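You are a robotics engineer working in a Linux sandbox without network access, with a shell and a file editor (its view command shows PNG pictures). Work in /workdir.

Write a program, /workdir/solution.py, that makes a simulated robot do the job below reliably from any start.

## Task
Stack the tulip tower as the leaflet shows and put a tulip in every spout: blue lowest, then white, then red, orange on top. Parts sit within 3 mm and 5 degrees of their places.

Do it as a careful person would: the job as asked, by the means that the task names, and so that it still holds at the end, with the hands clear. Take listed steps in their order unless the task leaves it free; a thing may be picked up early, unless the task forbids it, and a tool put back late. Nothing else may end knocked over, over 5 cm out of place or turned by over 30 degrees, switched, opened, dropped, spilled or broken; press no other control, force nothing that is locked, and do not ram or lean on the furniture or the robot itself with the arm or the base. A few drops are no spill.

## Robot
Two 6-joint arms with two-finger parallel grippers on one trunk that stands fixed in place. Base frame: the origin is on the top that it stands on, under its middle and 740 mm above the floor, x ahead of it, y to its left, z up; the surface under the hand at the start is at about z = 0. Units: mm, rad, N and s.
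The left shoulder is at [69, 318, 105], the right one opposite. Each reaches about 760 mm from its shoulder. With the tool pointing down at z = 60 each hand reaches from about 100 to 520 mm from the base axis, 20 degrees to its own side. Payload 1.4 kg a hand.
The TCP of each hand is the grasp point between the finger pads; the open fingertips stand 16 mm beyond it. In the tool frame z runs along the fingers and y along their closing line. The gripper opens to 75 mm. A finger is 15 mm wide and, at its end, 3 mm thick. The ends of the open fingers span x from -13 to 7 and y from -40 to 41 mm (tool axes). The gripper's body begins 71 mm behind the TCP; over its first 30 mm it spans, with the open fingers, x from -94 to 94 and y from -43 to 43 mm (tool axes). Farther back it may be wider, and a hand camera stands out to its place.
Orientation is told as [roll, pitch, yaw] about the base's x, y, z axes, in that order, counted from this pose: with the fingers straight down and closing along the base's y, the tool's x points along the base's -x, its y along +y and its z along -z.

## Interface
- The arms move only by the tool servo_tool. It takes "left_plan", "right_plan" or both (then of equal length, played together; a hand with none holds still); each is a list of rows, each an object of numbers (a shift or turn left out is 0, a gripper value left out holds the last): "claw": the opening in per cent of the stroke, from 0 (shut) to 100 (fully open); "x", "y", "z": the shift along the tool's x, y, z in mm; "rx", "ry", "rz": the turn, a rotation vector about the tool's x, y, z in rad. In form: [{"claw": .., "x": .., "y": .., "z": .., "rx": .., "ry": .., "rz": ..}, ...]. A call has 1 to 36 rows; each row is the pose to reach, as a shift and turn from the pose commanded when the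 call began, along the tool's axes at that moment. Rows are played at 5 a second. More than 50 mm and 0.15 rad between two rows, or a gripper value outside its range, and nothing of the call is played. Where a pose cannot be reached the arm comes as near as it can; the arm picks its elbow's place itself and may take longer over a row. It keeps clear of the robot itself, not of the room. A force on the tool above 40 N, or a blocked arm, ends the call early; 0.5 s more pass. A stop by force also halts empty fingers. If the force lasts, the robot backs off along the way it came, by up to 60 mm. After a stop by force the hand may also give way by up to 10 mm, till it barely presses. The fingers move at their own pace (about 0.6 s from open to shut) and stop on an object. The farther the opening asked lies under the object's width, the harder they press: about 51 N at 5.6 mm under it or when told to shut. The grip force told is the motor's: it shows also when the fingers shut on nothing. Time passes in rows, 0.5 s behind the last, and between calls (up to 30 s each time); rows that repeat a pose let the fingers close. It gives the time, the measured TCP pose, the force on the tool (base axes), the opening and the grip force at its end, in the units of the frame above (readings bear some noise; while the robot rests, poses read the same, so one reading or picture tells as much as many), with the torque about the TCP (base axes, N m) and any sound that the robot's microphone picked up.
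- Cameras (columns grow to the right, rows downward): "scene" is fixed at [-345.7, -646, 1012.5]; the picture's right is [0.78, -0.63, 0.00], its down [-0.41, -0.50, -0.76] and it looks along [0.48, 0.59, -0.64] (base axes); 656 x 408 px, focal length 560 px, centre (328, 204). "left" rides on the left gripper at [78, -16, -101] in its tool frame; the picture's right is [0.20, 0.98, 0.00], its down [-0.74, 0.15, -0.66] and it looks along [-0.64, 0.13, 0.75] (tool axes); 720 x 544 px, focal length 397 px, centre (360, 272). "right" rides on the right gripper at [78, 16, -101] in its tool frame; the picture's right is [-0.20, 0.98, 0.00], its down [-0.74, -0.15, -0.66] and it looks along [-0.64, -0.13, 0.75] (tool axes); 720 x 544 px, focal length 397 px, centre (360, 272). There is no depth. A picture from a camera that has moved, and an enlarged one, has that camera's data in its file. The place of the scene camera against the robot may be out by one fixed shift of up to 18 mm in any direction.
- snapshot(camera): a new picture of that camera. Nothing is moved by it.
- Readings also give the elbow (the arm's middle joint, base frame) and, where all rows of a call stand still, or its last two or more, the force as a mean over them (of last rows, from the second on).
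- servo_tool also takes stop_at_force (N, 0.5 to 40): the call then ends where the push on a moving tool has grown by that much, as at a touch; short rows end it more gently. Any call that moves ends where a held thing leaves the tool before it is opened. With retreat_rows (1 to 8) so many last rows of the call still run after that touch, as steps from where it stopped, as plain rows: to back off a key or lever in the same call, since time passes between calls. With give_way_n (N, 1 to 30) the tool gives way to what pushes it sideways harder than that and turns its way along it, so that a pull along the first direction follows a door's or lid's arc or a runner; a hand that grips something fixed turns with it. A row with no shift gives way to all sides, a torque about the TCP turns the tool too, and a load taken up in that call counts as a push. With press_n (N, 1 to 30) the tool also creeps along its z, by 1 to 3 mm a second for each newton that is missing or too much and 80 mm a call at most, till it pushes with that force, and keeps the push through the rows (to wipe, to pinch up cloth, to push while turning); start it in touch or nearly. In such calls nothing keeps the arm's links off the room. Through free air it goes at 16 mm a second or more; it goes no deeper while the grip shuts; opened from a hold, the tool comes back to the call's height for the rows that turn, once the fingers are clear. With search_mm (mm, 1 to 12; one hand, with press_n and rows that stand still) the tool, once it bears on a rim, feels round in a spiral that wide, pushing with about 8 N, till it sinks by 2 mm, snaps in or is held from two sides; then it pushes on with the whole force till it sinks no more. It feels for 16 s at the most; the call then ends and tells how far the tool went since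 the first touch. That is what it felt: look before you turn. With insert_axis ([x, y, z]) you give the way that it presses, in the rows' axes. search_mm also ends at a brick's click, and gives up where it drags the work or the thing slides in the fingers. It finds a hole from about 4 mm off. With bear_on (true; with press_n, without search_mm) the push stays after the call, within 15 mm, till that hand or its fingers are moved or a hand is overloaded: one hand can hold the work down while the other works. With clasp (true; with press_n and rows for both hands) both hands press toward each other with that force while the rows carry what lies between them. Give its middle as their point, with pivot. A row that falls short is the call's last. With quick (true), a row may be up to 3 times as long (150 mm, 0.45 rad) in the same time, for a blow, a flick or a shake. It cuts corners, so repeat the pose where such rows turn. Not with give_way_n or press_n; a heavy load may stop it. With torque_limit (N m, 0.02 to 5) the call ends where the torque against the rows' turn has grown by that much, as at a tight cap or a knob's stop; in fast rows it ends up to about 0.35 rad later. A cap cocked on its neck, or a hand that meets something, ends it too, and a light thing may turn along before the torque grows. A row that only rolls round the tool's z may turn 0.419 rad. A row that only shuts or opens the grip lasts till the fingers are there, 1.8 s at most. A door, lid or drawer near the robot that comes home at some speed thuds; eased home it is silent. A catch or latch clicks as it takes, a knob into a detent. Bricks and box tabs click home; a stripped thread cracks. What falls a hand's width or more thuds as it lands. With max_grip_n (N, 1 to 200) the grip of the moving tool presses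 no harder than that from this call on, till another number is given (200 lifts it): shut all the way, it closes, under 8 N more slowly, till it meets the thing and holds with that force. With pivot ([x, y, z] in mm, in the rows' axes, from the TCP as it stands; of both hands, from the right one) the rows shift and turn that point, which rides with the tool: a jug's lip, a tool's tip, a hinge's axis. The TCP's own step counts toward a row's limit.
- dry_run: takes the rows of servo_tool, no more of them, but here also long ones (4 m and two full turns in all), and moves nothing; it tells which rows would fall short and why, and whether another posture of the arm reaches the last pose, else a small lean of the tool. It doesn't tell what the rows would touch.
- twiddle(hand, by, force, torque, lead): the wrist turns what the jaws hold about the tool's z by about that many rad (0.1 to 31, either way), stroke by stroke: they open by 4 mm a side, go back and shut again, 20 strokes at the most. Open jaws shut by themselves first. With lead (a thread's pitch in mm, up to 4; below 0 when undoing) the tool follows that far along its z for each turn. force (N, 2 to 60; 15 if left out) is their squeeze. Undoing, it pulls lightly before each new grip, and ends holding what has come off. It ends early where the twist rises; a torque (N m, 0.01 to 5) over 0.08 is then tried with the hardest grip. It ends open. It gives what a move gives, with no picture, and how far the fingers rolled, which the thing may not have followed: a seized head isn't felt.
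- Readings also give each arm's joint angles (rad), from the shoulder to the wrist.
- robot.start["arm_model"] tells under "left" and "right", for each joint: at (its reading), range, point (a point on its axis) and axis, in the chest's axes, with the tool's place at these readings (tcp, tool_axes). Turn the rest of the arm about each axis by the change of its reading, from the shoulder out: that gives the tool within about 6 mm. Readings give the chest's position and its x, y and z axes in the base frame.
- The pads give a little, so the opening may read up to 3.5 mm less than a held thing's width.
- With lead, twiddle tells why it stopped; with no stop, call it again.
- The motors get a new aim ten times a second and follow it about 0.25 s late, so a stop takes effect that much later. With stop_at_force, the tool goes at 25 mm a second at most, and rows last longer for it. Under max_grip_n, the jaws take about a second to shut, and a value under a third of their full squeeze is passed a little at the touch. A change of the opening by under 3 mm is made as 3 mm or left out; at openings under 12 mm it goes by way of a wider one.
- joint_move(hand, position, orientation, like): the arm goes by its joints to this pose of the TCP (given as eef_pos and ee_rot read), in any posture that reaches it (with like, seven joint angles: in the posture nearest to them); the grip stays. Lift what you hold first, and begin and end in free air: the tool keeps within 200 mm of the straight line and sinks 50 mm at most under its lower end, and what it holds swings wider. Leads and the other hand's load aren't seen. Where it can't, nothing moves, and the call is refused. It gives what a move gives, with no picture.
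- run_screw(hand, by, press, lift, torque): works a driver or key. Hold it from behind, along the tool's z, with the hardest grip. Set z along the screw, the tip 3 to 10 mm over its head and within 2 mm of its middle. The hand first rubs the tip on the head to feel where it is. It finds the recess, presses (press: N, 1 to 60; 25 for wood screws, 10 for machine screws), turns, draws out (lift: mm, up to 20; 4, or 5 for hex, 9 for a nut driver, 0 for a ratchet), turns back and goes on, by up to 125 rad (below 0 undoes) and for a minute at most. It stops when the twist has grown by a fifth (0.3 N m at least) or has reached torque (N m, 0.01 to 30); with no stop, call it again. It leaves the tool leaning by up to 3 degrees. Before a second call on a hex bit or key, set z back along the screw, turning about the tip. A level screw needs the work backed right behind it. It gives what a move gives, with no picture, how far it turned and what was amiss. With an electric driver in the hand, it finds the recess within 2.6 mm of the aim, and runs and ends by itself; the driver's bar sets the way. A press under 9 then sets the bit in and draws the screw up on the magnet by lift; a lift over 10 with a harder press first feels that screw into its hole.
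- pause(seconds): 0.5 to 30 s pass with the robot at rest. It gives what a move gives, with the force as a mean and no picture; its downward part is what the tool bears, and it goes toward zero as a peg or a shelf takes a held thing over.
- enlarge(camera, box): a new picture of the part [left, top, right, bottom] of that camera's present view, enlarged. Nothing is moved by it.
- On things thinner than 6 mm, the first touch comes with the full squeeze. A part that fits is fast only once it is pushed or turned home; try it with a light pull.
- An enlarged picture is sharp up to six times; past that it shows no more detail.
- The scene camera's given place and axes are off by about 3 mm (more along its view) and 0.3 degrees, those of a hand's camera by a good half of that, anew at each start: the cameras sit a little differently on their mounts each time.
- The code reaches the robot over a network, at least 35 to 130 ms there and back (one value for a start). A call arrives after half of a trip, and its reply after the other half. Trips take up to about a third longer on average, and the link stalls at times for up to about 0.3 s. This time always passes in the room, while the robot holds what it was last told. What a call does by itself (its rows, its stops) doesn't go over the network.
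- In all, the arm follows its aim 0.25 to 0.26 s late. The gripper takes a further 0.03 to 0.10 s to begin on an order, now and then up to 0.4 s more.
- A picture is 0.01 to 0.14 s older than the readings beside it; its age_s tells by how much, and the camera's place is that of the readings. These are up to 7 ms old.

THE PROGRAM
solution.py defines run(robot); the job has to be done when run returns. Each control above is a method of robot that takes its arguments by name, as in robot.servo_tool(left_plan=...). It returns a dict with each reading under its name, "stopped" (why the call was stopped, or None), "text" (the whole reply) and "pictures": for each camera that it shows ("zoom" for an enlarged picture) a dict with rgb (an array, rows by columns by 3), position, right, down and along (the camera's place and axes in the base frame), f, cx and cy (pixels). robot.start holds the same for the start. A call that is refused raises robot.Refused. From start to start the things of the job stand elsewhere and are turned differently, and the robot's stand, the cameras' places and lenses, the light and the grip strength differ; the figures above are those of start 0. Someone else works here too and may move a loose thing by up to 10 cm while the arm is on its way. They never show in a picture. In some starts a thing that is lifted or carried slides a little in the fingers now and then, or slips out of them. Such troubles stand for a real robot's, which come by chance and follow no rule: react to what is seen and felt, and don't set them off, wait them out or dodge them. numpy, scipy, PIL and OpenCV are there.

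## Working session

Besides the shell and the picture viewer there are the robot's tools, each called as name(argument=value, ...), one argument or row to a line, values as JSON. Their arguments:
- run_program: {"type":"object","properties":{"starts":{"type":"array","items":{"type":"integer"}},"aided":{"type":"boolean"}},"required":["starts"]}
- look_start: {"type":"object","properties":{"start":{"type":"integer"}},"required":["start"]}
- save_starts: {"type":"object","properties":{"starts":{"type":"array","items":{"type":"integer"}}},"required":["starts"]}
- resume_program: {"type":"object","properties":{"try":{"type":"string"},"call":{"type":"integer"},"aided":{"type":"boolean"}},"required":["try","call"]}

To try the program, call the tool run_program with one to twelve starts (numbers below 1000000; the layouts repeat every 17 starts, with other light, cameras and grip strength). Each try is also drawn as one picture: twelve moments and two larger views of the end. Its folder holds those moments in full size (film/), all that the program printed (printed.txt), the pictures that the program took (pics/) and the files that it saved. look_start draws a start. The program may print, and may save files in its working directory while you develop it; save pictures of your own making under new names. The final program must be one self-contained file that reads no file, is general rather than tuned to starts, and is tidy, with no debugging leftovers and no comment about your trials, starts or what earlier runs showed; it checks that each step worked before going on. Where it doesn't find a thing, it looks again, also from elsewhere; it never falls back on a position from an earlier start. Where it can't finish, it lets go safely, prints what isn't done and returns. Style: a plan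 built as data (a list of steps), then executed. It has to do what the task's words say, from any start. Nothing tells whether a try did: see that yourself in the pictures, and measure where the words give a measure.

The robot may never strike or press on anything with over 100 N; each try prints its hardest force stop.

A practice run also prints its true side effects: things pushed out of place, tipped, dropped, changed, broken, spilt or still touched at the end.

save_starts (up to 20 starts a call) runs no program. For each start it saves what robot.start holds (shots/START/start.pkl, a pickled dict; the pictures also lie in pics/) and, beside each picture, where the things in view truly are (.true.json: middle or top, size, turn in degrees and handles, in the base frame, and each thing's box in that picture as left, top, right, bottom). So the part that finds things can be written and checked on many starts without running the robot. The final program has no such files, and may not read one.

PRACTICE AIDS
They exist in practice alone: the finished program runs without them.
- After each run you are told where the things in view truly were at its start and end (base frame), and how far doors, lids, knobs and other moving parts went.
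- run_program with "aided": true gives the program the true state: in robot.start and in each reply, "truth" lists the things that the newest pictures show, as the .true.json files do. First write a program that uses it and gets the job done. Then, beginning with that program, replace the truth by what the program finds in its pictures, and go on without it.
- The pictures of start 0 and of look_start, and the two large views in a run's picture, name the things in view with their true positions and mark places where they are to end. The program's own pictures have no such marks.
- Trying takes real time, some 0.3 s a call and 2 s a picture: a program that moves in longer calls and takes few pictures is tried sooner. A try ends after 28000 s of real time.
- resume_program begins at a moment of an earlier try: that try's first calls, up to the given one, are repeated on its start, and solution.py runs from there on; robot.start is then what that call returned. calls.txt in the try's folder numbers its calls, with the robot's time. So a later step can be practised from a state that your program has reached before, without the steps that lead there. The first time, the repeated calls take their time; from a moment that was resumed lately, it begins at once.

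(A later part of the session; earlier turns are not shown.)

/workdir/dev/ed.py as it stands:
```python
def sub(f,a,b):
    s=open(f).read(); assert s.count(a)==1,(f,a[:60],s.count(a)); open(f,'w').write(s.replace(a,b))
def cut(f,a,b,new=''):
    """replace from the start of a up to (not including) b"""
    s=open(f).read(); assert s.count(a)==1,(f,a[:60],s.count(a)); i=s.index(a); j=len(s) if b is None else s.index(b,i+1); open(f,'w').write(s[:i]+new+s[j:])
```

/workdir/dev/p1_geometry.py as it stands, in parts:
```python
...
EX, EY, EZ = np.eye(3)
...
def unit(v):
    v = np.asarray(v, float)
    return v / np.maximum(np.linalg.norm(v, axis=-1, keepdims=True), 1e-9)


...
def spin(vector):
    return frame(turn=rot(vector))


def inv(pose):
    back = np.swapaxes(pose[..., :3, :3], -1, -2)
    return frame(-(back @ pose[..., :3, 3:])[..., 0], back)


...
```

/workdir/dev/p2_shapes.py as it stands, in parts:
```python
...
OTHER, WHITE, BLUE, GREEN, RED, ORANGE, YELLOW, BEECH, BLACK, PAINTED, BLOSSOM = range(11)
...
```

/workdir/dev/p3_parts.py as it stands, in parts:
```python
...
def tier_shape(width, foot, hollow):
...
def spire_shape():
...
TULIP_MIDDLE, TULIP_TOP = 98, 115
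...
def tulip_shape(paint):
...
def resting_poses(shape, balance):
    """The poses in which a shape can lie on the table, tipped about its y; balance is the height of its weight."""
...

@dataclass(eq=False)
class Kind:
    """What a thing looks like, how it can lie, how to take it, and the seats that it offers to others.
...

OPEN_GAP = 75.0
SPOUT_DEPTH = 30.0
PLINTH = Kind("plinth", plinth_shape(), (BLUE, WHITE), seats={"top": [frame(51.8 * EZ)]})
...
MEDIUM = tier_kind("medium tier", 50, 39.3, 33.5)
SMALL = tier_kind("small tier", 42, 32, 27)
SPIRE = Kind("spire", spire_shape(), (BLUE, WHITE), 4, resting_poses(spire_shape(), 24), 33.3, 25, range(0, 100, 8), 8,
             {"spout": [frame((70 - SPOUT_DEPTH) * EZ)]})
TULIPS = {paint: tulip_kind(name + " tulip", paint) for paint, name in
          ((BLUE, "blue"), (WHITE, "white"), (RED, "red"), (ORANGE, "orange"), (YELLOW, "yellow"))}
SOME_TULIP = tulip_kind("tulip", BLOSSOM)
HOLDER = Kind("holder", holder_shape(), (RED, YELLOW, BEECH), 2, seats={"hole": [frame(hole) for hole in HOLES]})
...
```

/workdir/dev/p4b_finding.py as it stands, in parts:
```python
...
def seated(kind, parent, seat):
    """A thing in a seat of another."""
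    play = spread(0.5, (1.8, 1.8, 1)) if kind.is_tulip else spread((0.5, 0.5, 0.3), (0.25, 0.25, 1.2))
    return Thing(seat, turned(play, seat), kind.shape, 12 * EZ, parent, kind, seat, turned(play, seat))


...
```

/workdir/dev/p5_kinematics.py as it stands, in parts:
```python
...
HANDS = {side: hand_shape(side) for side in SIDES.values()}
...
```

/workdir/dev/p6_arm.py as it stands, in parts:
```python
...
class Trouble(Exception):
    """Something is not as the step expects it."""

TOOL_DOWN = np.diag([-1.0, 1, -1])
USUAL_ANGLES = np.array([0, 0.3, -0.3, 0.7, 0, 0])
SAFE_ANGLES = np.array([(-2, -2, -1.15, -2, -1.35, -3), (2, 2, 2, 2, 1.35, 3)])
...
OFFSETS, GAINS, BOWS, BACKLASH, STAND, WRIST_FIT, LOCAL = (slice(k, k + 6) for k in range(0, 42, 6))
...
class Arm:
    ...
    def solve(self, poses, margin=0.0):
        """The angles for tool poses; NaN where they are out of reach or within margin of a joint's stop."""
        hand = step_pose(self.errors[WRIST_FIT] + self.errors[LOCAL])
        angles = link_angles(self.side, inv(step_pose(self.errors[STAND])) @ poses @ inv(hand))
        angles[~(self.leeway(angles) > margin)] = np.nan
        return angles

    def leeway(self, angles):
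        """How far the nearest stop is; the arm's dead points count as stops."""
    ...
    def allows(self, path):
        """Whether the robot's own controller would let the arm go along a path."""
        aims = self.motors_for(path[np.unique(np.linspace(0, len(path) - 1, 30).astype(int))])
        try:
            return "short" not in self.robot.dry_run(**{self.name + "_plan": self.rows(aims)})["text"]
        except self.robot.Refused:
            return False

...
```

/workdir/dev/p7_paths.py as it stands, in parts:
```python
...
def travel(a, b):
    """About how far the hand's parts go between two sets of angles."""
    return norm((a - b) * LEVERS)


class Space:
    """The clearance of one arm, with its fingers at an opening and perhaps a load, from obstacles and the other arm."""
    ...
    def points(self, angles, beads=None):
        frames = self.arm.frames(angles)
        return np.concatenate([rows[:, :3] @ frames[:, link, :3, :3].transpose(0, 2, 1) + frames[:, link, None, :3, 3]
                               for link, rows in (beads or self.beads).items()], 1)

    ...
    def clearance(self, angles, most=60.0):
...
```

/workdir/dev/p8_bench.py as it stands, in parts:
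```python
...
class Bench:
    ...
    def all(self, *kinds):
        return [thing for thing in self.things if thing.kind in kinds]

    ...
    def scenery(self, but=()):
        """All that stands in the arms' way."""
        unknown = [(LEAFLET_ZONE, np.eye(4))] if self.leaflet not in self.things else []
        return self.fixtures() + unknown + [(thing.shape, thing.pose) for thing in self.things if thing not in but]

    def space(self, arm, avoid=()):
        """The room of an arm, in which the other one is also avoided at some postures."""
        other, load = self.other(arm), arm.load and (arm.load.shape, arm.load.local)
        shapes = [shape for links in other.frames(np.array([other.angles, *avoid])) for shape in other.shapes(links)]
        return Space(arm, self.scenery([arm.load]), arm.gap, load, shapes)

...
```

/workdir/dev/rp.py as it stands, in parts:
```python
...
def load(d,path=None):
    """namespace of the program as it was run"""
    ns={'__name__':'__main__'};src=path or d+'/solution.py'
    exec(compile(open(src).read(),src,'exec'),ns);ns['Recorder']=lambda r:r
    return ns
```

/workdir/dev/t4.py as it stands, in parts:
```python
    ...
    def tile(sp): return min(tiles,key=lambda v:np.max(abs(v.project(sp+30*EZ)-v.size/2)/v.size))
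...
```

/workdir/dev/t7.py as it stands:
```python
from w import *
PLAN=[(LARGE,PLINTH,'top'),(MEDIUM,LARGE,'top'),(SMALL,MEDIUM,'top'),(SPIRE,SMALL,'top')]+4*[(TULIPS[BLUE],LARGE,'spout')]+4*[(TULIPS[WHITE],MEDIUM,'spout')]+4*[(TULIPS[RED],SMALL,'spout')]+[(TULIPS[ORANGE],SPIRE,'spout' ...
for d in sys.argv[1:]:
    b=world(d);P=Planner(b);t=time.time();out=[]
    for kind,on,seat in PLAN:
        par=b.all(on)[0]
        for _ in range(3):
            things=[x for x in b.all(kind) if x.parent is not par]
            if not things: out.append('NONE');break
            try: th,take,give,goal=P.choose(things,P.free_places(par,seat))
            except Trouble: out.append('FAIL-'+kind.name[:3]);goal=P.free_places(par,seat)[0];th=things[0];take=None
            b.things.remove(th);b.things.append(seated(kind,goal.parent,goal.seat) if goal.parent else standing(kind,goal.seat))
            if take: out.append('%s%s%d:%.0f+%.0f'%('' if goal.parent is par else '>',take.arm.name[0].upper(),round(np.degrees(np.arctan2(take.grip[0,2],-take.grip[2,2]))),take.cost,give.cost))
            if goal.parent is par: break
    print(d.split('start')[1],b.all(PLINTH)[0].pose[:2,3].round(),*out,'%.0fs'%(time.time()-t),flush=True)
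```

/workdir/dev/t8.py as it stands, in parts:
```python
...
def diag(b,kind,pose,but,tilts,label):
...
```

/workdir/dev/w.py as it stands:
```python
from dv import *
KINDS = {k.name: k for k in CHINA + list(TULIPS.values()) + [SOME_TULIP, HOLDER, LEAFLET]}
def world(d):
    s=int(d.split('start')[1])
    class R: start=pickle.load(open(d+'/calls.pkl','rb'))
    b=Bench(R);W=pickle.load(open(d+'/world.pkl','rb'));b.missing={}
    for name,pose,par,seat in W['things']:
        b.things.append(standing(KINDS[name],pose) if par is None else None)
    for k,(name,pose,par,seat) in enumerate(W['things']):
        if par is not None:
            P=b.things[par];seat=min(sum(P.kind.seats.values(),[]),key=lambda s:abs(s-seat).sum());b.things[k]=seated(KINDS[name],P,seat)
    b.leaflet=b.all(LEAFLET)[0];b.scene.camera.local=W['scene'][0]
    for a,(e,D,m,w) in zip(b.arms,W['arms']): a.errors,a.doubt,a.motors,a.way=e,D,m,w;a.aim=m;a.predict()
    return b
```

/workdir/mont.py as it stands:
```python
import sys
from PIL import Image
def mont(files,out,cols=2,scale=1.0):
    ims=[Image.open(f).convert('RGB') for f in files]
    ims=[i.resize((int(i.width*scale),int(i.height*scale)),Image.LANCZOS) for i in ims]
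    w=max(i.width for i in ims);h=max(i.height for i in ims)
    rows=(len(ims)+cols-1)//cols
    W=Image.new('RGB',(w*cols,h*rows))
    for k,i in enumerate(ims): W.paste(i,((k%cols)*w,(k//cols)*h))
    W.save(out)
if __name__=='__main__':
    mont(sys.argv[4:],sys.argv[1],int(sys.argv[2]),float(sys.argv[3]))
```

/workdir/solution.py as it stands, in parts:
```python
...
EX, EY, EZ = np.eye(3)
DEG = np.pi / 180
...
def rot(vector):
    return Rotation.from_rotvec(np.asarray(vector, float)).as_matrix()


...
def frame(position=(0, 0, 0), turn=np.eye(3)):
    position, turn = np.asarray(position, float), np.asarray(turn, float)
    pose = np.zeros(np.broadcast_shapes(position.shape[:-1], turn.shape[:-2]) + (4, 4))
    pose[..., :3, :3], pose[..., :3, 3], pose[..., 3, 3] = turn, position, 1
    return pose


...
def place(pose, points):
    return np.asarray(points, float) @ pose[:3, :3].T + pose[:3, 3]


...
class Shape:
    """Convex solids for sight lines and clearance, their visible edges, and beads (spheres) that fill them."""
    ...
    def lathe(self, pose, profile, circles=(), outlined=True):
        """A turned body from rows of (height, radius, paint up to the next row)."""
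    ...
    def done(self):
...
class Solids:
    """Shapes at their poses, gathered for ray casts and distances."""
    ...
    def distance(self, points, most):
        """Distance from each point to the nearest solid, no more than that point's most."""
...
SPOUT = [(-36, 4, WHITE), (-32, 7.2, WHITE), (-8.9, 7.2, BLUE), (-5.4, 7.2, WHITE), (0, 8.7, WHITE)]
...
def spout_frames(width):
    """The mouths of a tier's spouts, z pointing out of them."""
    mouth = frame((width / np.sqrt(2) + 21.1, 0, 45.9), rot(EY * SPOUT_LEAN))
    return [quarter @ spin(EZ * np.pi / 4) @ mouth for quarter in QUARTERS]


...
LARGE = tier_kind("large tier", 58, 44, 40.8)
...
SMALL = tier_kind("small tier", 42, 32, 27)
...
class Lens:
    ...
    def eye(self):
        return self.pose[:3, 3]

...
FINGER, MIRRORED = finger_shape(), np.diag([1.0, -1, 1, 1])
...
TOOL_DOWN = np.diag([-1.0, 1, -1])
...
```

```bash
cd /workdir/dev && export OMP_NUM_THREADS=1 OPENBLAS_NUM_THREADS=1 && cat > t9.py <<'E'
from dv import *
pad=np.array([(x,0,z) for z in np.arange(15,-20,-2.) for x in np.arange(6,np.interp(z,[-17,16],[-35,-4]),-2.)])
for k in (LARGE,SMALL):
    sp=Shape()
    for m in spout_frames(k.width): sp.lathe(m,SPOUT)
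    S=Solids([(sp.done(),np.eye(4))])
    for t in list(range(-180,-100,20))+list(range(-60,100,10))+[160]:
        res=[]
        for x0 in range(-30,31,3):
          for z0 in range(-6,70,3):
            G=frame((x0,0,z0),rot(-t*DEG*EY)@TOOL_DOWN)
            p=place(G,pad);ins=(abs(p[:,0])<k.width/2)&(p[:,2]>9)&(p[:,2]<58)
            if ins.sum()*4<150: continue
            P=np.concatenate([place(G@frame((0,op/2,-r)),FINGER.beads[:,:3]) for op in (k.width,k.width+8,k.width+16) for r in (0,10,20)])
            c=(S.distance(P,np.full(len(P),30.))-np.tile(FINGER.beads[:,3],9)).min()
            res.append((round(c),ins.sum()*4,x0,z0,p[ins].mean(0)[[0,2]].round().tolist()))
        print(k.name[:3],t,*[max([r for r in res if r[1]>=a],key=lambda r:r[0]-0.05*abs(r[4][0])) for a in (150,300)])
E
python t9.py; grep -n -B2 -A6 dry_run ../runs/007_start0/solution.py | head -40; head -c 1500 ../runs/007_start0/printed.txt
```

```text
lar -180 (15, np.int64(160), 3, 3, [2.0, 14.0]) (11, np.int64(304), 3, 9, [-0.0, 16.0])
lar -160 (16, np.int64(192), 3, 6, [-1.0, 15.0]) (14, np.int64(336), 3, 12, [-1.0, 17.0])
lar -140 (15, np.int64(172), 3, 6, [-2.0, 14.0]) (12, np.int64(308), 3, 12, [-1.0, 16.0])
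lar -120 (11, np.int64(220), 0, 9, [-5.0, 14.0]) (9, np.int64(312), 0, 12, [-3.0, 15.0])
lar -60 (-4, np.int64(184), 3, 69, [15.0, 55.0]) (-4, np.int64(308), 18, 60, [17.0, 52.0])
lar -50 (0, np.int64(164), -6, 69, [8.0, 56.0]) (-3, np.int64(316), -12, 66, [1.0, 55.0])
lar -40 (6, np.int64(208), -6, 66, [1.0, 56.0]) (3, np.int64(356), -6, 63, [2.0, 54.0])
lar -30 (13, np.int64(156), -9, 66, [-9.0, 55.0]) (8, np.int64(404), -9, 60, [-2.0, 53.0])
lar -20 (16, np.int64(224), -9, 63, [-8.0, 54.0]) (14, np.int64(316), -9, 60, [-6.0, 52.0])
lar -10 (20, np.int64(200), -6, 63, [-5.0, 53.0]) (16, np.int64(364), -6, 57, [-3.0, 51.0])
lar 0 (20, np.int64(252), -3, 60, [-1.0, 52.0]) (19, np.int64(304), -3, 57, [0.0, 50.0])
lar 10 (20, np.int64(304), -3, 57, [0.0, 51.0]) (20, np.int64(304), -3, 57, [0.0, 51.0])
lar 20 (20, np.int64(528), -3, 48, [1.0, 47.0]) (20, np.int64(528), -3, 48, [1.0, 47.0])
lar 30 (20, np.int64(516), -3, 48, [0.0, 48.0]) (20, np.int64(516), -3, 48, [0.0, 48.0])
lar 40 (20, np.int64(188), -6, 60, [-1.0, 53.0]) (20, np.int64(332), -3, 54, [1.0, 50.0])
lar 50 (20, np.int64(176), -6, 60, [-1.0, 53.0]) (19, np.int64(332), 0, 54, [3.0, 51.0])
lar 60 (20, np.int64(164), 3, 60, [9.0, 54.0]) (16, np.int64(344), 3, 54, [5.0, 52.0])
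lar 70 (15, np.int64(156), 3, 60, [8.0, 55.0]) (11, np.int64(368), 9, 54, [10.0, 52.0])
lar 80 (9, np.int64(168), 9, 60, [10.0, 55.0]) (4, np.int64(364), 15, 54, [14.0, 53.0])
lar 90 (0, np.int64(240), -15, 57, [-14.0, 54.0]) (-2, np.int64(300), -15, 54, [-14.0, 52.0])
lar 160 (9, np.int64(196), 3, 3, [2.0, 13.0]) (6, np.int64(388), 6, 9, [2.0, 15.0])
sma -180 (8, np.int64(160), 3, 3, [2.0, 14.0]) (6, np.int64(304), 3, 9, [-0.0, 16.0])
sma -160 (9, np.int64(192), 3, 6, [-1.0, 15.0]) (7, np.int64(336), 3, 12, [-1.0, 17.0])
sma -140 (8, np.int64(172), 6, 6, [1.0, 14.0]) (5, np.int64(392), 3, 15, [-0.0, 17.0])
sma -120 (6, np.int64(220), 3, 9, [-2.0, 14.0]) (4, np.int64(312), 3, 12, [0.0, 15.0])
sma -60 (-3, np.int64(160), 21, 60, [14.0, 53.0]) (-4, np.int64(324), 9, 60, [9.0, 52.0])
sma -50 (1, np.int64(152), -12, 69, [1.0, 56.0]) (-3, np.int64(392), -9, 63, [1.0, 53.0])
sma -40 (5, np.int64(188), -12, 66, [-4.0, 55.0]) (3, np.int64(300), -15, 63, [-3.0, 54.0])
sma -30 (10, np.int64(156), -6, 66, [-6.0, 55.0]) (4, np.int64(360), -3, 60, [1.0, 53.0])
sma -20 (12, np.int64(224), -6, 63, [-5.0, 54.0]) (10, np.int64(316), -6, 60, [-3.0, 52.0])
sma -10 (15, np.int64(200), -3, 63, [-2.0, 53.0]) (10, np.int64(364), -3, 57, [0.0, 51.0])
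sma 0 (17, np.int64(160), -3, 63, [-2.0, 52.0]) (14, np.int64(304), -3, 57, [0.0, 50.0])
sma 10 (19, np.int64(168), -3, 63, [-1.0, 53.0]) (16, np.int64(304), -3, 57, [0.0, 51.0])
sma 20 (20, np.int64(156), -3, 63, [1.0, 53.0]) (16, np.int64(356), -3, 54, [1.0, 50.0])
sma 30 (19, np.int64(204), -3, 60, [1.0, 52.0]) (16, np.int64(340), -3, 54, [1.0, 50.0])
sma 40 (18, np.int64(188), -3, 60, [2.0, 53.0]) (15, np.int64(332), -3, 54, [1.0, 50.0])
sma 50 (17, np.int64(176), -3, 60, [2.0, 53.0]) (13, np.int64(332), 0, 54, [3.0, 51.0])
sma 60 (15, np.int64(164), 0, 60, [6.0, 54.0]) (10, np.int64(344), 0, 54, [2.0, 52.0])
sma 70 (12, np.int64(156), 3, 60, [8.0, 55.0]) (7, np.int64(364), 6, 54, [7.0, 52.0])
sma 80 (7, np.int64(168), 6, 60, [7.0, 55.0]) (2, np.int64(376), 6, 54, [5.0, 53.0])
sma 90 (0, np.int64(240), -6, 57, [-5.0, 54.0]) (-3, np.int64(300), -6, 54, [-5.0, 52.0])
sma 160 (5, np.int64(196), 0, 3, [-1.0, 13.0]) (2, np.int64(380), 3, 9, [-1.0, 16.0])
47-    r=jm(robot,h,T);print(r['text'],r['pictures'].keys(),time.time()-t0);print(err(T,pose(r,h)))
48-    r=robot.servo_tool(left_plan=[dict(z=-5)]);print(r['text'][-300:],r['pictures'].keys(),time.time()-t0);print(err(T,pose(r,h)))
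49:    r=robot.dry_run(left_plan=[dict(z=-5),dict(z=-500)]);print(r['text'],r.keys())
50-    r=robot.pause(seconds=0.5);print(r['pictures'].keys(),time.time()-t0);print(err(T,pose(r,h)))
51-    r=robot.snapshot(camera='left');print(r['text'],r['pictures'].keys(),r.keys(),time.time()-t0)
52-    r=robot.enlarge(camera='left',box=[100,100,280,236]);print(r['text'],r['pictures'].keys(),r.keys(),time.time()-t0)
53-    T=T_(toolR(0,.6),[400,-300,220]);r=jm(robot,'right',T)
54-    for p,yaw,tilt in [([350,130,130],-.6,.2),([330,150,110],-.1,0),([300,110,120],-1.6,0.1),([330,190,120],.7,0.1),([470,218,110],-.2,0.1),([460,248,110],.8,0.1),([361,260,120],-.2,0),([150,4,110],-1.3,0),([170,24,110],-.3,0),([320,460,190],.5,0.3),([300,390,180],-1.,0.4),([280,-130,190],-1.1,.5)]:
55-        T=T_(toolR(yaw,tilt),p)
time_s: 1.1
left_eef_pos: [220.3, 561.0, 239.2]
left_ee_rot: [0.072, -0.604, 0.724]
left_wrist_force: [-1.1, -0.7, 1.5]
left_ft_torque: [-0.01, 0.09, 0.01]
left_finger_gap: 75.0
left_gripper_force: 0.0
left_joint angles: [-1.042, -0.182, 0.0, 1.597, 1.126, 1.459, -0.264]
left_elbow: [46.0, 275.9, 364.9]
right_eef_pos: [397.8, -294.2, 122.0]
right_ee_rot: [0.012, 0.019, -0.003]
right_wrist_force: [-0.3, 0.1, 0.0]
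right_ft_torque: [0.01, -0.02, -0.02]
right_finger_gap: 75.0
right_gripper_force: 0.1
right_joint angles: [0.009, 0.45, 0.0, 1.286, 1.424, 1.559, 0.012]
right_elbow: [194.8, -298.9, 343.0]
chest position: [0.0, 0.0, 104.8]
chest axes: [[1.0, 0.0, 0.0], [0.0, 1.0, 0.0], [0.0, 0.0, 1.0]] dict_keys([]) 1.182541847229004
(array([-9.7,  1. ,  9.2]), array([ 2.62,  2.18, -2.02]))
er_gap: 75.0
right_gripper_force: 0.0
right_joint angles: [0.01, 0.45, 0.0, 1.286, 1.424, 1.559, 0.014]
right_elbow: [194.8, -298.9, 343.0]
left joints allow a turn about the tool's z of: [1.92, -2.443]
chest position: [0.0, 0.0, 104.8]
chest axes: [[1.0, 0.0, 0.0], [0.0, 1.0, 0.0], [0.0, 0.0, 1.0]] dict_keys([]) 1.7961163520812988
(array([-5.7, -0.5,  4.2]), array([0.87, 0.8 , 0.29]))
left hand would fall short: row 2 (row 2: joint 4 at its end (1 is at the shoulder); short by 397.0 mm and 0.0 rad; no clear posture reaches the last pose from here) dict_keys(['stopped', 'text', 'left hand would fall short', 'pictures'])
dict_keys([]) 2.8266146183013916
(array([-5.6, -0.6,  4.2]), array([0.8 , 0.74,
```

```bash
cd /workdir/dev && export OMP_NUM_THREADS=1 OPENBLAS_NUM_THREADS=1 && python - <<'E'
from ed import *
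f='p3_parts.py'
cut(f,'@dataclass(eq=False)\nclass Kind','OPEN_GAP = 75.0','''def grip_pose(tilt, x, z, short=0.0):
    """The tool's pose in a thing's frame: leaning by tilt degrees, and stopping short of the point x, 0, z."""
    return frame((x, 0, z), rot(-tilt * DEG * EY) @ TOOL_DOWN) @ frame(-short * EZ)


@dataclass(eq=False)
class Kind:
    """What a thing looks like, how it can lie, how to take it, and the seats that it offers to others.

    Grips are pairs of a tool pose and its cost; width is what they hold; entry is how deep it goes into a seat.
    """
    name: str
    shape: Shape
    telltales: tuple
    turns: int = 4
    rests: list = field(default_factory=lambda: [np.eye(4)])
    width: float = 0.0
    grips: list = ()
    entry: float = 0.0
    seats: dict = field(default_factory=dict)

    @property
    def is_tulip(self):
        return self.turns > 4

    @property
    def opening(self):
        return min(self.width + (15 if self.is_tulip else 20), OPEN_GAP)


def tier_kind(name, width, foot, hollow):
    shape = tier_shape(width, foot, hollow)
    seats = {"top": [frame(50.8 * EZ)], "spout": [mouth @ frame(-SPOUT_DEPTH * EZ) for mouth in spout_frames(width)]}
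    grips = [(grip_pose(*row), min(((row[0] - 25) / 22) ** 2, 9)) for row in TIER_GRIPS]
    return Kind(name, shape, (BLUE, WHITE), 4, resting_poses(shape, 31), width, grips, 7.2, seats)


def tulip_kind(name, paint):
    shape = tulip_shape(paint)
    grips = [(grip_pose(tilt, 0, TULIP_MIDDLE, short), ((tilt - 15) / 35) ** 2 + short / 5)
             for short, least in ((0, -20), (9, 40)) for tilt in range(least, 121, 10)]
    return Kind(name, shape, (paint, GREEN), 24, resting_poses(shape, 82)[:1], 23, grips, SPOUT_DEPTH)


TOOL_DOWN = np.diag([-1.0, 1, -1])
TIER_GRIPS = [(-45, -11, 66), (-38, -9, 64), (-30, -6, 61), (-20, -6, 59), (-10, -4, 56), (0, -3, 53), (10, -3, 50),
              (20, -2, 47), (30, -1, 46), (40, 0, 47), (50, 0, 50), (60, 2, 53), (70, 6, 54)]
''')
sub(f,'''SPIRE = Kind("spire", spire_shape(), (BLUE, WHITE), 4, resting_poses(spire_shape(), 24), 33.3, 25, range(0, 100, 8), 8,
             {"spout"''','''SPIRE = Kind("spire", spire_shape(), (BLUE, WHITE), 4, resting_poses(spire_shape(), 24), 33.3,
             [(grip_pose(tilt, 0, 25, 7), ((tilt - 25) / 30) ** 2) for tilt in range(0, 100, 8)], 7.2,
             {"spout"''')
sub('p6_arm.py','TOOL_DOWN = np.diag([-1.0, 1, -1])\n','')
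sub('p6_arm.py','''return "short" not in self.robot.dry_run(**{self.name + "_plan": self.rows(aims)})["text"]''','''return self.name + " hand would fall short" not in self.robot.dry_run(**{self.name + "_plan": self.rows(aims)})''')
E
cat > p9_grasps.py <<'E'


# ---------------------------------------------------------------- choosing arms, grips and places

HOVER, CLEAR, DETOUR = 60.0, 20.0, 200.0


@dataclass
class Access:
    """How a hand takes a thing or leaves it: the thing's turn about its axis, the grip, and the way back (tool axes).

    Its postures are those at the thing, with the thing lifted clear, and with the empty hand drawn back.
    """
    arm: Arm
    cost: float
    turn: np.ndarray = None
    grip: np.ndarray = None
    back: np.ndarray = None
    postures: np.ndarray = None


@dataclass
class Place:
    """A seat on a parent, or a pose on the table."""
    parent: Thing
    seat: np.ndarray

    @property
    def pose(self):
        return self.parent.pose @ self.seat if self.parent else self.seat

    @property
    def up(self):
        """The way out of it."""
        return self.pose[:3, 2] if self.parent else EZ

    def entry(self, kind):
        return kind.entry if self.parent else 0.0


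def strain(space, tools):
    """The postures for tool poses, and how awkward they are."""
    arm = space.arm
    angles = arm.solve(tools, 0.03)
    costs, able = np.full(len(angles), np.inf), ~np.isnan(angles[:, 0])
    if able.any():
        rows = angles[able]
        gaps = space.clearance(rows, 16)
        sore = sum(8 * np.exp(-(travel(rows, posture) / 100) ** 2) for posture in arm.sore)
        costs[able] = (np.where(gaps > 2.5, ((16 - gaps) / 4.5) ** 2, np.inf) + (rows[:, 4] / 0.9) ** 2
                       + (rows[:, 5] / 1.3) ** 2 + (np.maximum(0.22 - arm.leeway(rows), 0) / 0.08) ** 2 + sore)
    return angles, costs


def accesses(space, kind, where, grips):
    """For each grip, the best access to a thing at a place."""
    turns = spin(EZ * np.arange(kind.turns)[:, None] * 2 * np.pi / kind.turns)
    tools = where.pose @ turns @ np.array([grip for grip, _ in grips])[:, None]
    first = strain(space, tools)[1].reshape(len(grips), -1)
    found = [Access(space.arm, np.inf)] * len(grips)
    g, t = np.nonzero(np.isfinite(first) & (first <= np.sort(first)[:, :5].max(1, keepdims=True)))
    if len(g):
        tools = tools[g, t]
        fingers = tools[:, :3, 2]
        rise, backs = 0 * fingers + where.up * (where.entry(kind) + CLEAR), [unit(where.up - fingers), -fingers]
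        shifts = [0 * rise, 0.5 * rise, rise] + [back * HOVER * share for back in backs for share in (0.35, 0.7, 1)]
        angles, costs = strain(space, frame(np.array(shifts)) @ tools)
        angles, costs = angles.reshape(9, -1, 6), costs.reshape(3, 3, -1).max(1)
        for b, k in np.ndindex(2, len(g)):
            grip, cost = grips[g[k]]
            cost += max(costs[0, k], costs[1 + b, k]) + 0.3 * b
            if cost < found[g[k]].cost:
                found[g[k]] = Access(space.arm, cost, turns[t[k]], grip, backs[b][k] @ tools[k, :3, :3],
                                     angles[[0, 2, 5 + 3 * b], k])
    return found


def cheapest(takes, gives):
    """The cost and the pair of accesses of the best move, from lists that agree in their arms and grips."""
    return min(((take.cost + give.cost, take, give) for take, give in zip(takes, gives)), key=lambda row: row[0])


class Planner:
    """Finds which arm takes which thing where, straight or by way of a place between."""

    def __init__(self, bench):
        self.bench = bench

    def options(self, thing, where, holder=None):
        """The accesses to a thing at a place: with all arms and grips, or with the one by which an arm holds it."""
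        obstacles, kind = self.bench.scenery([thing]), thing.kind
        arms, grips = ([holder], [(inv(thing.local), 0)]) if holder else (self.bench.arms, kind.grips)
        return [access for arm in arms for access in accesses(Space(arm, obstacles, kind.opening), kind, where, grips)]

    def free_places(self, parent, seat):
        taken = [thing.seat for thing in self.bench.things if thing.parent is parent]
        return [Place(parent, pose) for pose in parent.kind.seats[seat] if not any(pose is other for other in taken)]

    def stopovers(self, thing):
        """Sets of places where a thing can wait, the better set first: empty holes for a tulip, and the bare table."""
        bench, shape = self.bench, thing.shape
        if thing.kind.is_tulip:
            yield [hole for holder in bench.all(HOLDER) for hole in self.free_places(holder, "hole")]
        for room in (40, 15):
            spots = bench.rng.uniform((140, -450, 0), (520, 620, 0), (300, 3))
            room += shape.reach
            spots = spots[Solids(bench.scenery([thing])).distance(spots + 20 * EZ, np.full(len(spots), room)) >= room]
            yield [Place(None, frame(spot, rot(EZ * bench.rng.uniform(0, 2 * np.pi))) @ thing.kind.rests[0])
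                   for spot in spots[:50]]

    def choose(self, things, places, holder=None):
        """The thing to take next, how to take and to leave it, and where. The hardest straight move comes first."""
        takes = [[Access(holder, 0)] if holder else self.options(thing, Place(thing.parent, thing.local)) for thing in things]
        gives = [self.options(things[0], goal, holder) for goal in places]
        costs = np.array([[min(cheapest(take, give)[0], DETOUR) for give in gives] for take in takes])
        straight = [(t, p) for t, p in zip(*linear_sum_assignment(costs)) if costs[t, p] < DETOUR]
        if straight:
            t, p = max(straight, key=lambda pair: cheapest(takes[pair[0]], gives[pair[1]])[2].cost)
            return things[t], *cheapest(takes[t], gives[p])[1:], places[p]
        onward = [self.options(things[0], goal) for goal in places] if holder else gives
        for stops in self.stopovers(things[0]):
            detours = [(np.inf,)]
            for stop in stops:
                there = self.options(things[0], stop)
                rest = min(cheapest(there, give)[0] for give in onward)
                there = self.options(things[0], stop, holder) if holder and rest < np.inf else there
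                for thing, take in zip(things, takes):
                    cost, first, second = cheapest(take, there)
                    detours.append((cost + rest, thing, first, second, stop))
            best = min(detours, key=lambda detour: detour[0])
            if best[0] < np.inf:
                return best[1:]
        raise Trouble(f"no arm can bring the {things[0].kind.name} to its place")
E
python - <<'E'
from ed import *
sub('t7.py',"for _ in range(3):","for _ in range(4):")
E
timeout 550 python t7.py ../runs/017_start{0,7,2} > /tmp/o1 2>&1 & timeout 550 python t7.py ../runs/017_start{1,22,38,6,8} > /tmp/o2 2>&1; wait; cat /tmp/o1 /tmp/o2
```

```text
0 [281. 141.] L20:0+0 L30:0+0 L40:1+1 FAIL-spi L40:1+2 L10:2+1 R30:2+1 R20:2+0 L60:4+3 L10:2+3 R40:3+2 R20:2+0 L60:3+5 L20:0+5 R40:1+2 R20:0+0 L60:3+2 8s
7 [242. 307.] L10:1+2 L30:3+0 FAIL-sma >R16:0+0 L40:0+5 L50:3+4 R40:3+1 R20:2+0 FAIL-blu L60:2+3 R40:2+2 R20:2+0 FAIL-whi L80:4+4 R50:1+2 R30:0+0 >L60:5+13 R100:15+15 >R50:3+11 R90:14+6 17s
2 [283. 280.] L20:1+0 L30:0+0 L40:1+0 L40:9+4 L50:3+1 L40:2+1 R10:2+0 NONE L40:3+6 L60:2+2 R50:3+2 R20:2+0 L70:2+4 R60:2+2 R30:0+0 FAIL-red L60:2+3 8s
1 [343. -37.] L30:1+1 L40:1+1 R40:1+1 R48:1+5 L40:1+1 R40:2+1 R20:2+0 L20:2+0 L60:4+4 R60:4+3 R10:1+0 L20:2+0 R50:3+5 L50:1+3 R20:2+0 L20:0+0 R60:3+2 6s
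22 [341. 149.] L20:0+0 L20:0+2 L40:1+1 >R24:0+0 L40:0+4 L40:2+2 R40:2+1 L20:1+0 R20:2+0 L50:3+4 R40:2+2 L10:2+0 R20:2+0 L60:2+5 R50:1+2 L20:0+0 R20:0+0 L60:2+2 7s
38 [340. 249.] L20:0+0 L30:0+0 >L10:2+1 L30:2+2 L40:0+4 L50:2+2 R40:2+1 L20:2+1 R20:2+0 L60:3+3 R50:3+2 L30:2+2 R10:1+0 L70:2+4 R60:2+3 L40:1+2 R20:0+0 L60:2+2 7s
6 [328. 167.] L20:1+0 L30:0+0 L30:1+2 L40:0+4 L40:3+1 R40:2+1 L10:2+0 R20:2+0 L50:3+3 R40:2+2 L10:0+0 R20:2+0 L60:2+5 R50:1+2 L20:0+0 R20:0+0 L60:3+2 6s
8 [322. 248.] L20:0+0 L30:0+0 L30:7+1 L32:3+4 R50:4+1 L50:3+1 L20:2+1 R20:2+0 L60:3+3 R50:3+2 L30:3+2 R20:2+0 L70:3+4 L30:1+3 R60:2+3 R20:0+0 L60:2+2 6s
```

```bash
cd /workdir/dev && export OMP_NUM_THREADS=1 OPENBLAS_NUM_THREADS=1 && cat > t8.py <<'E'
from w import *
def why(b,sp,q,but):
    """closest bead/obstacle"""
    P=sp.points(q[None])[0];res=[]
    names=['mast','pedL','pedR']+[t.kind.name for t in b.things if t not in but]
    for n,ob in zip(names,b.scenery(but)):
        d=Solids([ob]).distance(P,sp.radii+40)-sp.radii;res.append((d.min(),n,d.argmin()))
    d=P[:,2]-sp.radii;res.append((d.min(),'table',d.argmin()))
    c=sp.clearance(q[None])[0];m=min(res)
    if c<m[0]-.1: return '%.0f:own'%c
    k=m[2];n6=len(sp.radii)-len(sp.beads[6]);nh=len(HANDS[1].beads)
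    part='link' if k<n6 else 'finger' if k>=n6+nh else 'cam' if k==n6+nh-1 else 'hand'
    return '%.0f:%s-%s'%(c,part,m[1][:6])
def diag(b,kind,where,but,label,arms=None):
    for arm in arms or b.arms:
        sp=Space(arm,b.scenery(but),kind.opening);turns=spin(EZ*np.arange(kind.turns)[:,None]*2*np.pi/kind.turns);out=[]
        for g,_ in kind.grips:
            T=where.pose@turns@g;f=T[:,:3,2];best=None
            Q=[arm.solve(frame(s)@T,0.0) for s in (0*f,0*f+where.up*(where.entry(kind)+CLEAR),unit(where.up-f)*HOVER,-f*HOVER)]
            for t in range(len(T)):
                qs=[q[t] for q in Q]
                if np.isnan(qs[0][0]): continue
                c=[-99 if np.isnan(q[0]) else min(sp.clearance(q[None])[0],300*arm.leeway(q)) for q in qs]
                s=min(c[0],c[1],max(c[2],c[3]))
                if best is None or s>best[0]: best=(s,qs,c)
            if best:
                s,qs,c=best;k=c.index(s)
                out.append('%d[%d %s]'%(round(np.degrees(np.arctan2(g[0,2],-g[2,2]))),k,'reach' if s==-99 else why(b,sp,qs[k],but)+',%.2f'%arm.leeway(qs[k])))
        print(label,arm.name[0],*out)
def build(b,upto=4):
    par=b.all(PLINTH)[0]
    for k in (LARGE,MEDIUM,SMALL,SPIRE)[:upto]:
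        old=b.all(k)[0];b.things.remove(old);par=seated(k,par,par.kind.seats['top'][0]);b.things.append(par)
    return par
if __name__=='__main__':
    b=world('../runs/017_start0');sp=b.all(SPIRE)[0];top=build(b,3)
    diag(b,SPIRE,Place(None,sp.pose),[sp],'spire pick')
    diag(b,SPIRE,Place(top,top.kind.seats['top'][0]),[sp],'spire place')
    b=world('../runs/017_start7');s=b.all(SMALL)[0];build(b,2)
    diag(b,SMALL,Place(None,s.pose),[s],'tipped')
    b=world('../runs/017_start7');build(b)
    for k in (LARGE,MEDIUM):
        t=b.all(k)[0]
        for seat in t.kind.seats['spout']:
            p=t.pose@seat
            if (p[0,2]<0 and p[1,2]>0): diag(b,SOME_TULIP,Place(t,seat),[],k.name[:5])
E
python t8.py
```

```text
spire pick l 0[2 -10:cam-small ,0.27] 8[0 -11:finger-large ,0.60] 16[1 -9:hand-medium,0.62] 24[0 -5:cam-large ,0.79] 32[1 -2:cam-white ,0.78] 40[2 3:cam-white ,0.66] 48[0 -13:cam-holder,0.56] 56[0 -33:cam-holder,0.42] 64[1 -33:cam-holder,0.26] 72[0 -41:cam-table,0.11] 80[2 reach]
spire pick r 40[0 -23:link-small ,0.20] 48[0 -34:link-small ,0.58] 56[0 -25:hand-medium,0.74] 64[0 -21:cam-table,0.21] 72[0 -41:cam-table,0.16] 80[0 -60:cam-table,0.06] 88[0 -78:cam-table,0.47] 96[0 -93:cam-table,0.18]
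spire place l 24[1 reach] 32[2 reach] 40[0 7:finger-small ,0.31] 48[0 8:finger-small ,0.44] 56[0 8:finger-small ,0.58] 64[0 8:finger-small ,0.51] 72[0 9:finger-small ,0.38] 80[0 10:finger-small ,0.27] 88[2 reach] 96[2 reach]
spire place r 40[1 reach] 48[0 8:finger-small ,0.61] 56[0 8:finger-small ,0.80] 64[0 8:finger-small ,0.73] 72[0 9:finger-small ,0.67] 80[0 10:finger-small ,0.63] 88[0 11:finger-small ,0.60] 96[0 8:finger-small ,0.60]
tipped l -45[0 -7:cam-pedL,0.44] -38[0 -14:cam-pedL,0.48] -30[0 -19:cam-pedL,0.43] -20[1 -18:cam-pedL,0.32] -10[1 -15:cam-pedL,0.23] 0[2 reach]
tipped r
large l 20[1 reach] 30[1 reach] 40[1 reach] 50[2 reach] 60[2 reach] 40[1 reach] 50[2 reach]
large r 80[1 reach] 90[1 0:cam-pedL,0.09] 100[0 -6:hand-pedL,0.52] 110[0 -3:cam-plinth,0.55] 120[0 -15:cam-plinth,0.57] 80[1 reach] 90[1 -2:cam-pedL,0.23] 100[0 -4:cam-large ,0.60] 110[0 -2:hand-pedL,0.55] 120[0 -14:cam-plinth,0.58]
mediu l 40[1 reach] 50[2 reach] 60[1 reach] 40[1 reach] 50[1 reach]
mediu r 90[1 reach] 100[0 8:cam-medium,0.53] 110[0 3:cam-large ,0.56] 120[0 -3:cam-large ,0.51] 90[1 reach] 100[0 14:cam-medium,0.53] 110[0 8:cam-large ,0.55] 120[0 -8:cam-large ,0.51]
```

```bash
cd /workdir/dev && export OMP_NUM_THREADS=1 OPENBLAS_NUM_THREADS=1 && ls ../runs/017_start7/pics | head -60 | tr '\n' ' '; ls ../runs/017_start7/film; python - <<'E'
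from w import *
b=world('../runs/017_start7')
for a in b.arms: print(a.name,a.errors[STAND][:3],a.errors[STAND][3:]/DEG,a.errors[OFFSETS]/DEG)
for s in (0,1,2,22,38,6,8):
    b=world('../runs/017_start%d'%s);print(s,[a.errors[STAND][:3].round(1) for a in b.arms],b.all(PLINTH)[0].pose[:2,3],np.degrees(np.arctan2(*b.all(PLINTH)[0].pose[1::-1,0])).round())
E
cd ..; python mont.py /tmp/a.png 2 1 $(ls runs/017_start7/pics/*right*.png | head -3) shots/7/pics/000_scene.png
```

```text
000_left.json 000_left.png 000_right.json 000_right.png 000_scene.json 000_scene.png 001_scene.json 001_scene.png 002_zoom.json 002_zoom.png 003_zoom.json 003_zoom.png 004_zoom.json 004_zoom.png 005_zoom.json 005_zoom.png 006_zoom.json 006_zoom.png 007_zoom.json 007_zoom.png 009_zoom.json 009_zoom.png 010_zoom.json 010_zoom.png 011_zoom.json 011_zoom.png 013_zoom.json 013_zoom.png 014_zoom.json 014_zoom.png 027_scene.json 027_scene.png 028_zoom.json 028_zoom.png 029_zoom.json 029_zoom.png 030_zoom.json 030_zoom.png 031_zoom.json 031_zoom.png 032_zoom.json 032_zoom.png 034_zoom.json 034_zoom.png 035_zoom.json 035_zoom.png 040_scene.json 040_scene.png 041_zoom.json 041_zoom.png 042_zoom.json 042_zoom.png 043_zoom.json 043_zoom.png 045_zoom.json 045_zoom.png 046_zoom.json 046_zoom.png 047_zoom.json 047_zoom.png 00_0s.png
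01_6s.png
02_19s.png
03_34s.png
04_40s.png
05_50s.png
06_55s.png
07_73s.png
08_85s.png
09_102s.png
10_121s.png
11_130s.png
left [ 1.44  4.6  -1.65] [ 0.07 -0.15 -0.01] [-0.42 -0.64  1.16 -0.62  1.68  0.78]
right [-3.83  4.86 -0.75] [-0.03 -0.13 -0.01] [ 0.2   0.67 -0.47 -1.57 -0.    1.34]
0 [array([-18.5,  -7.2,  -2.1]), array([-1.7, -3. , -4.5])] [280.95 140.63] 0.0
1 [array([-7.4,  8.2, -3.7]), array([-1.1, 12.5, -2.5])] [342.54 -36.97] 0.0
2 [array([ -1.7, -24.6,  -3.3]), array([ -9.2, -17.6,  -1. ])] [283.27 279.55] -0.0
22 [array([-10.2,  -6.2,  -2.2]), array([ 6.5,  1.6, -3.5])] [340.76 148.99] 0.0
38 [array([-12.1,  -4.1,  -2.7]), array([10.5,  0.4, -2. ])] [339.54 248.82] 1.0
6 [array([-2.4, 15.1, -1.6]), array([-11.6,  15.7,   0.2])] [328.34 167.38] 0.0
8 [array([-15.6,   0.4,  -3.5]), array([-19.9,   4.6,  -3. ])] [322.41 247.63] 0.0
```

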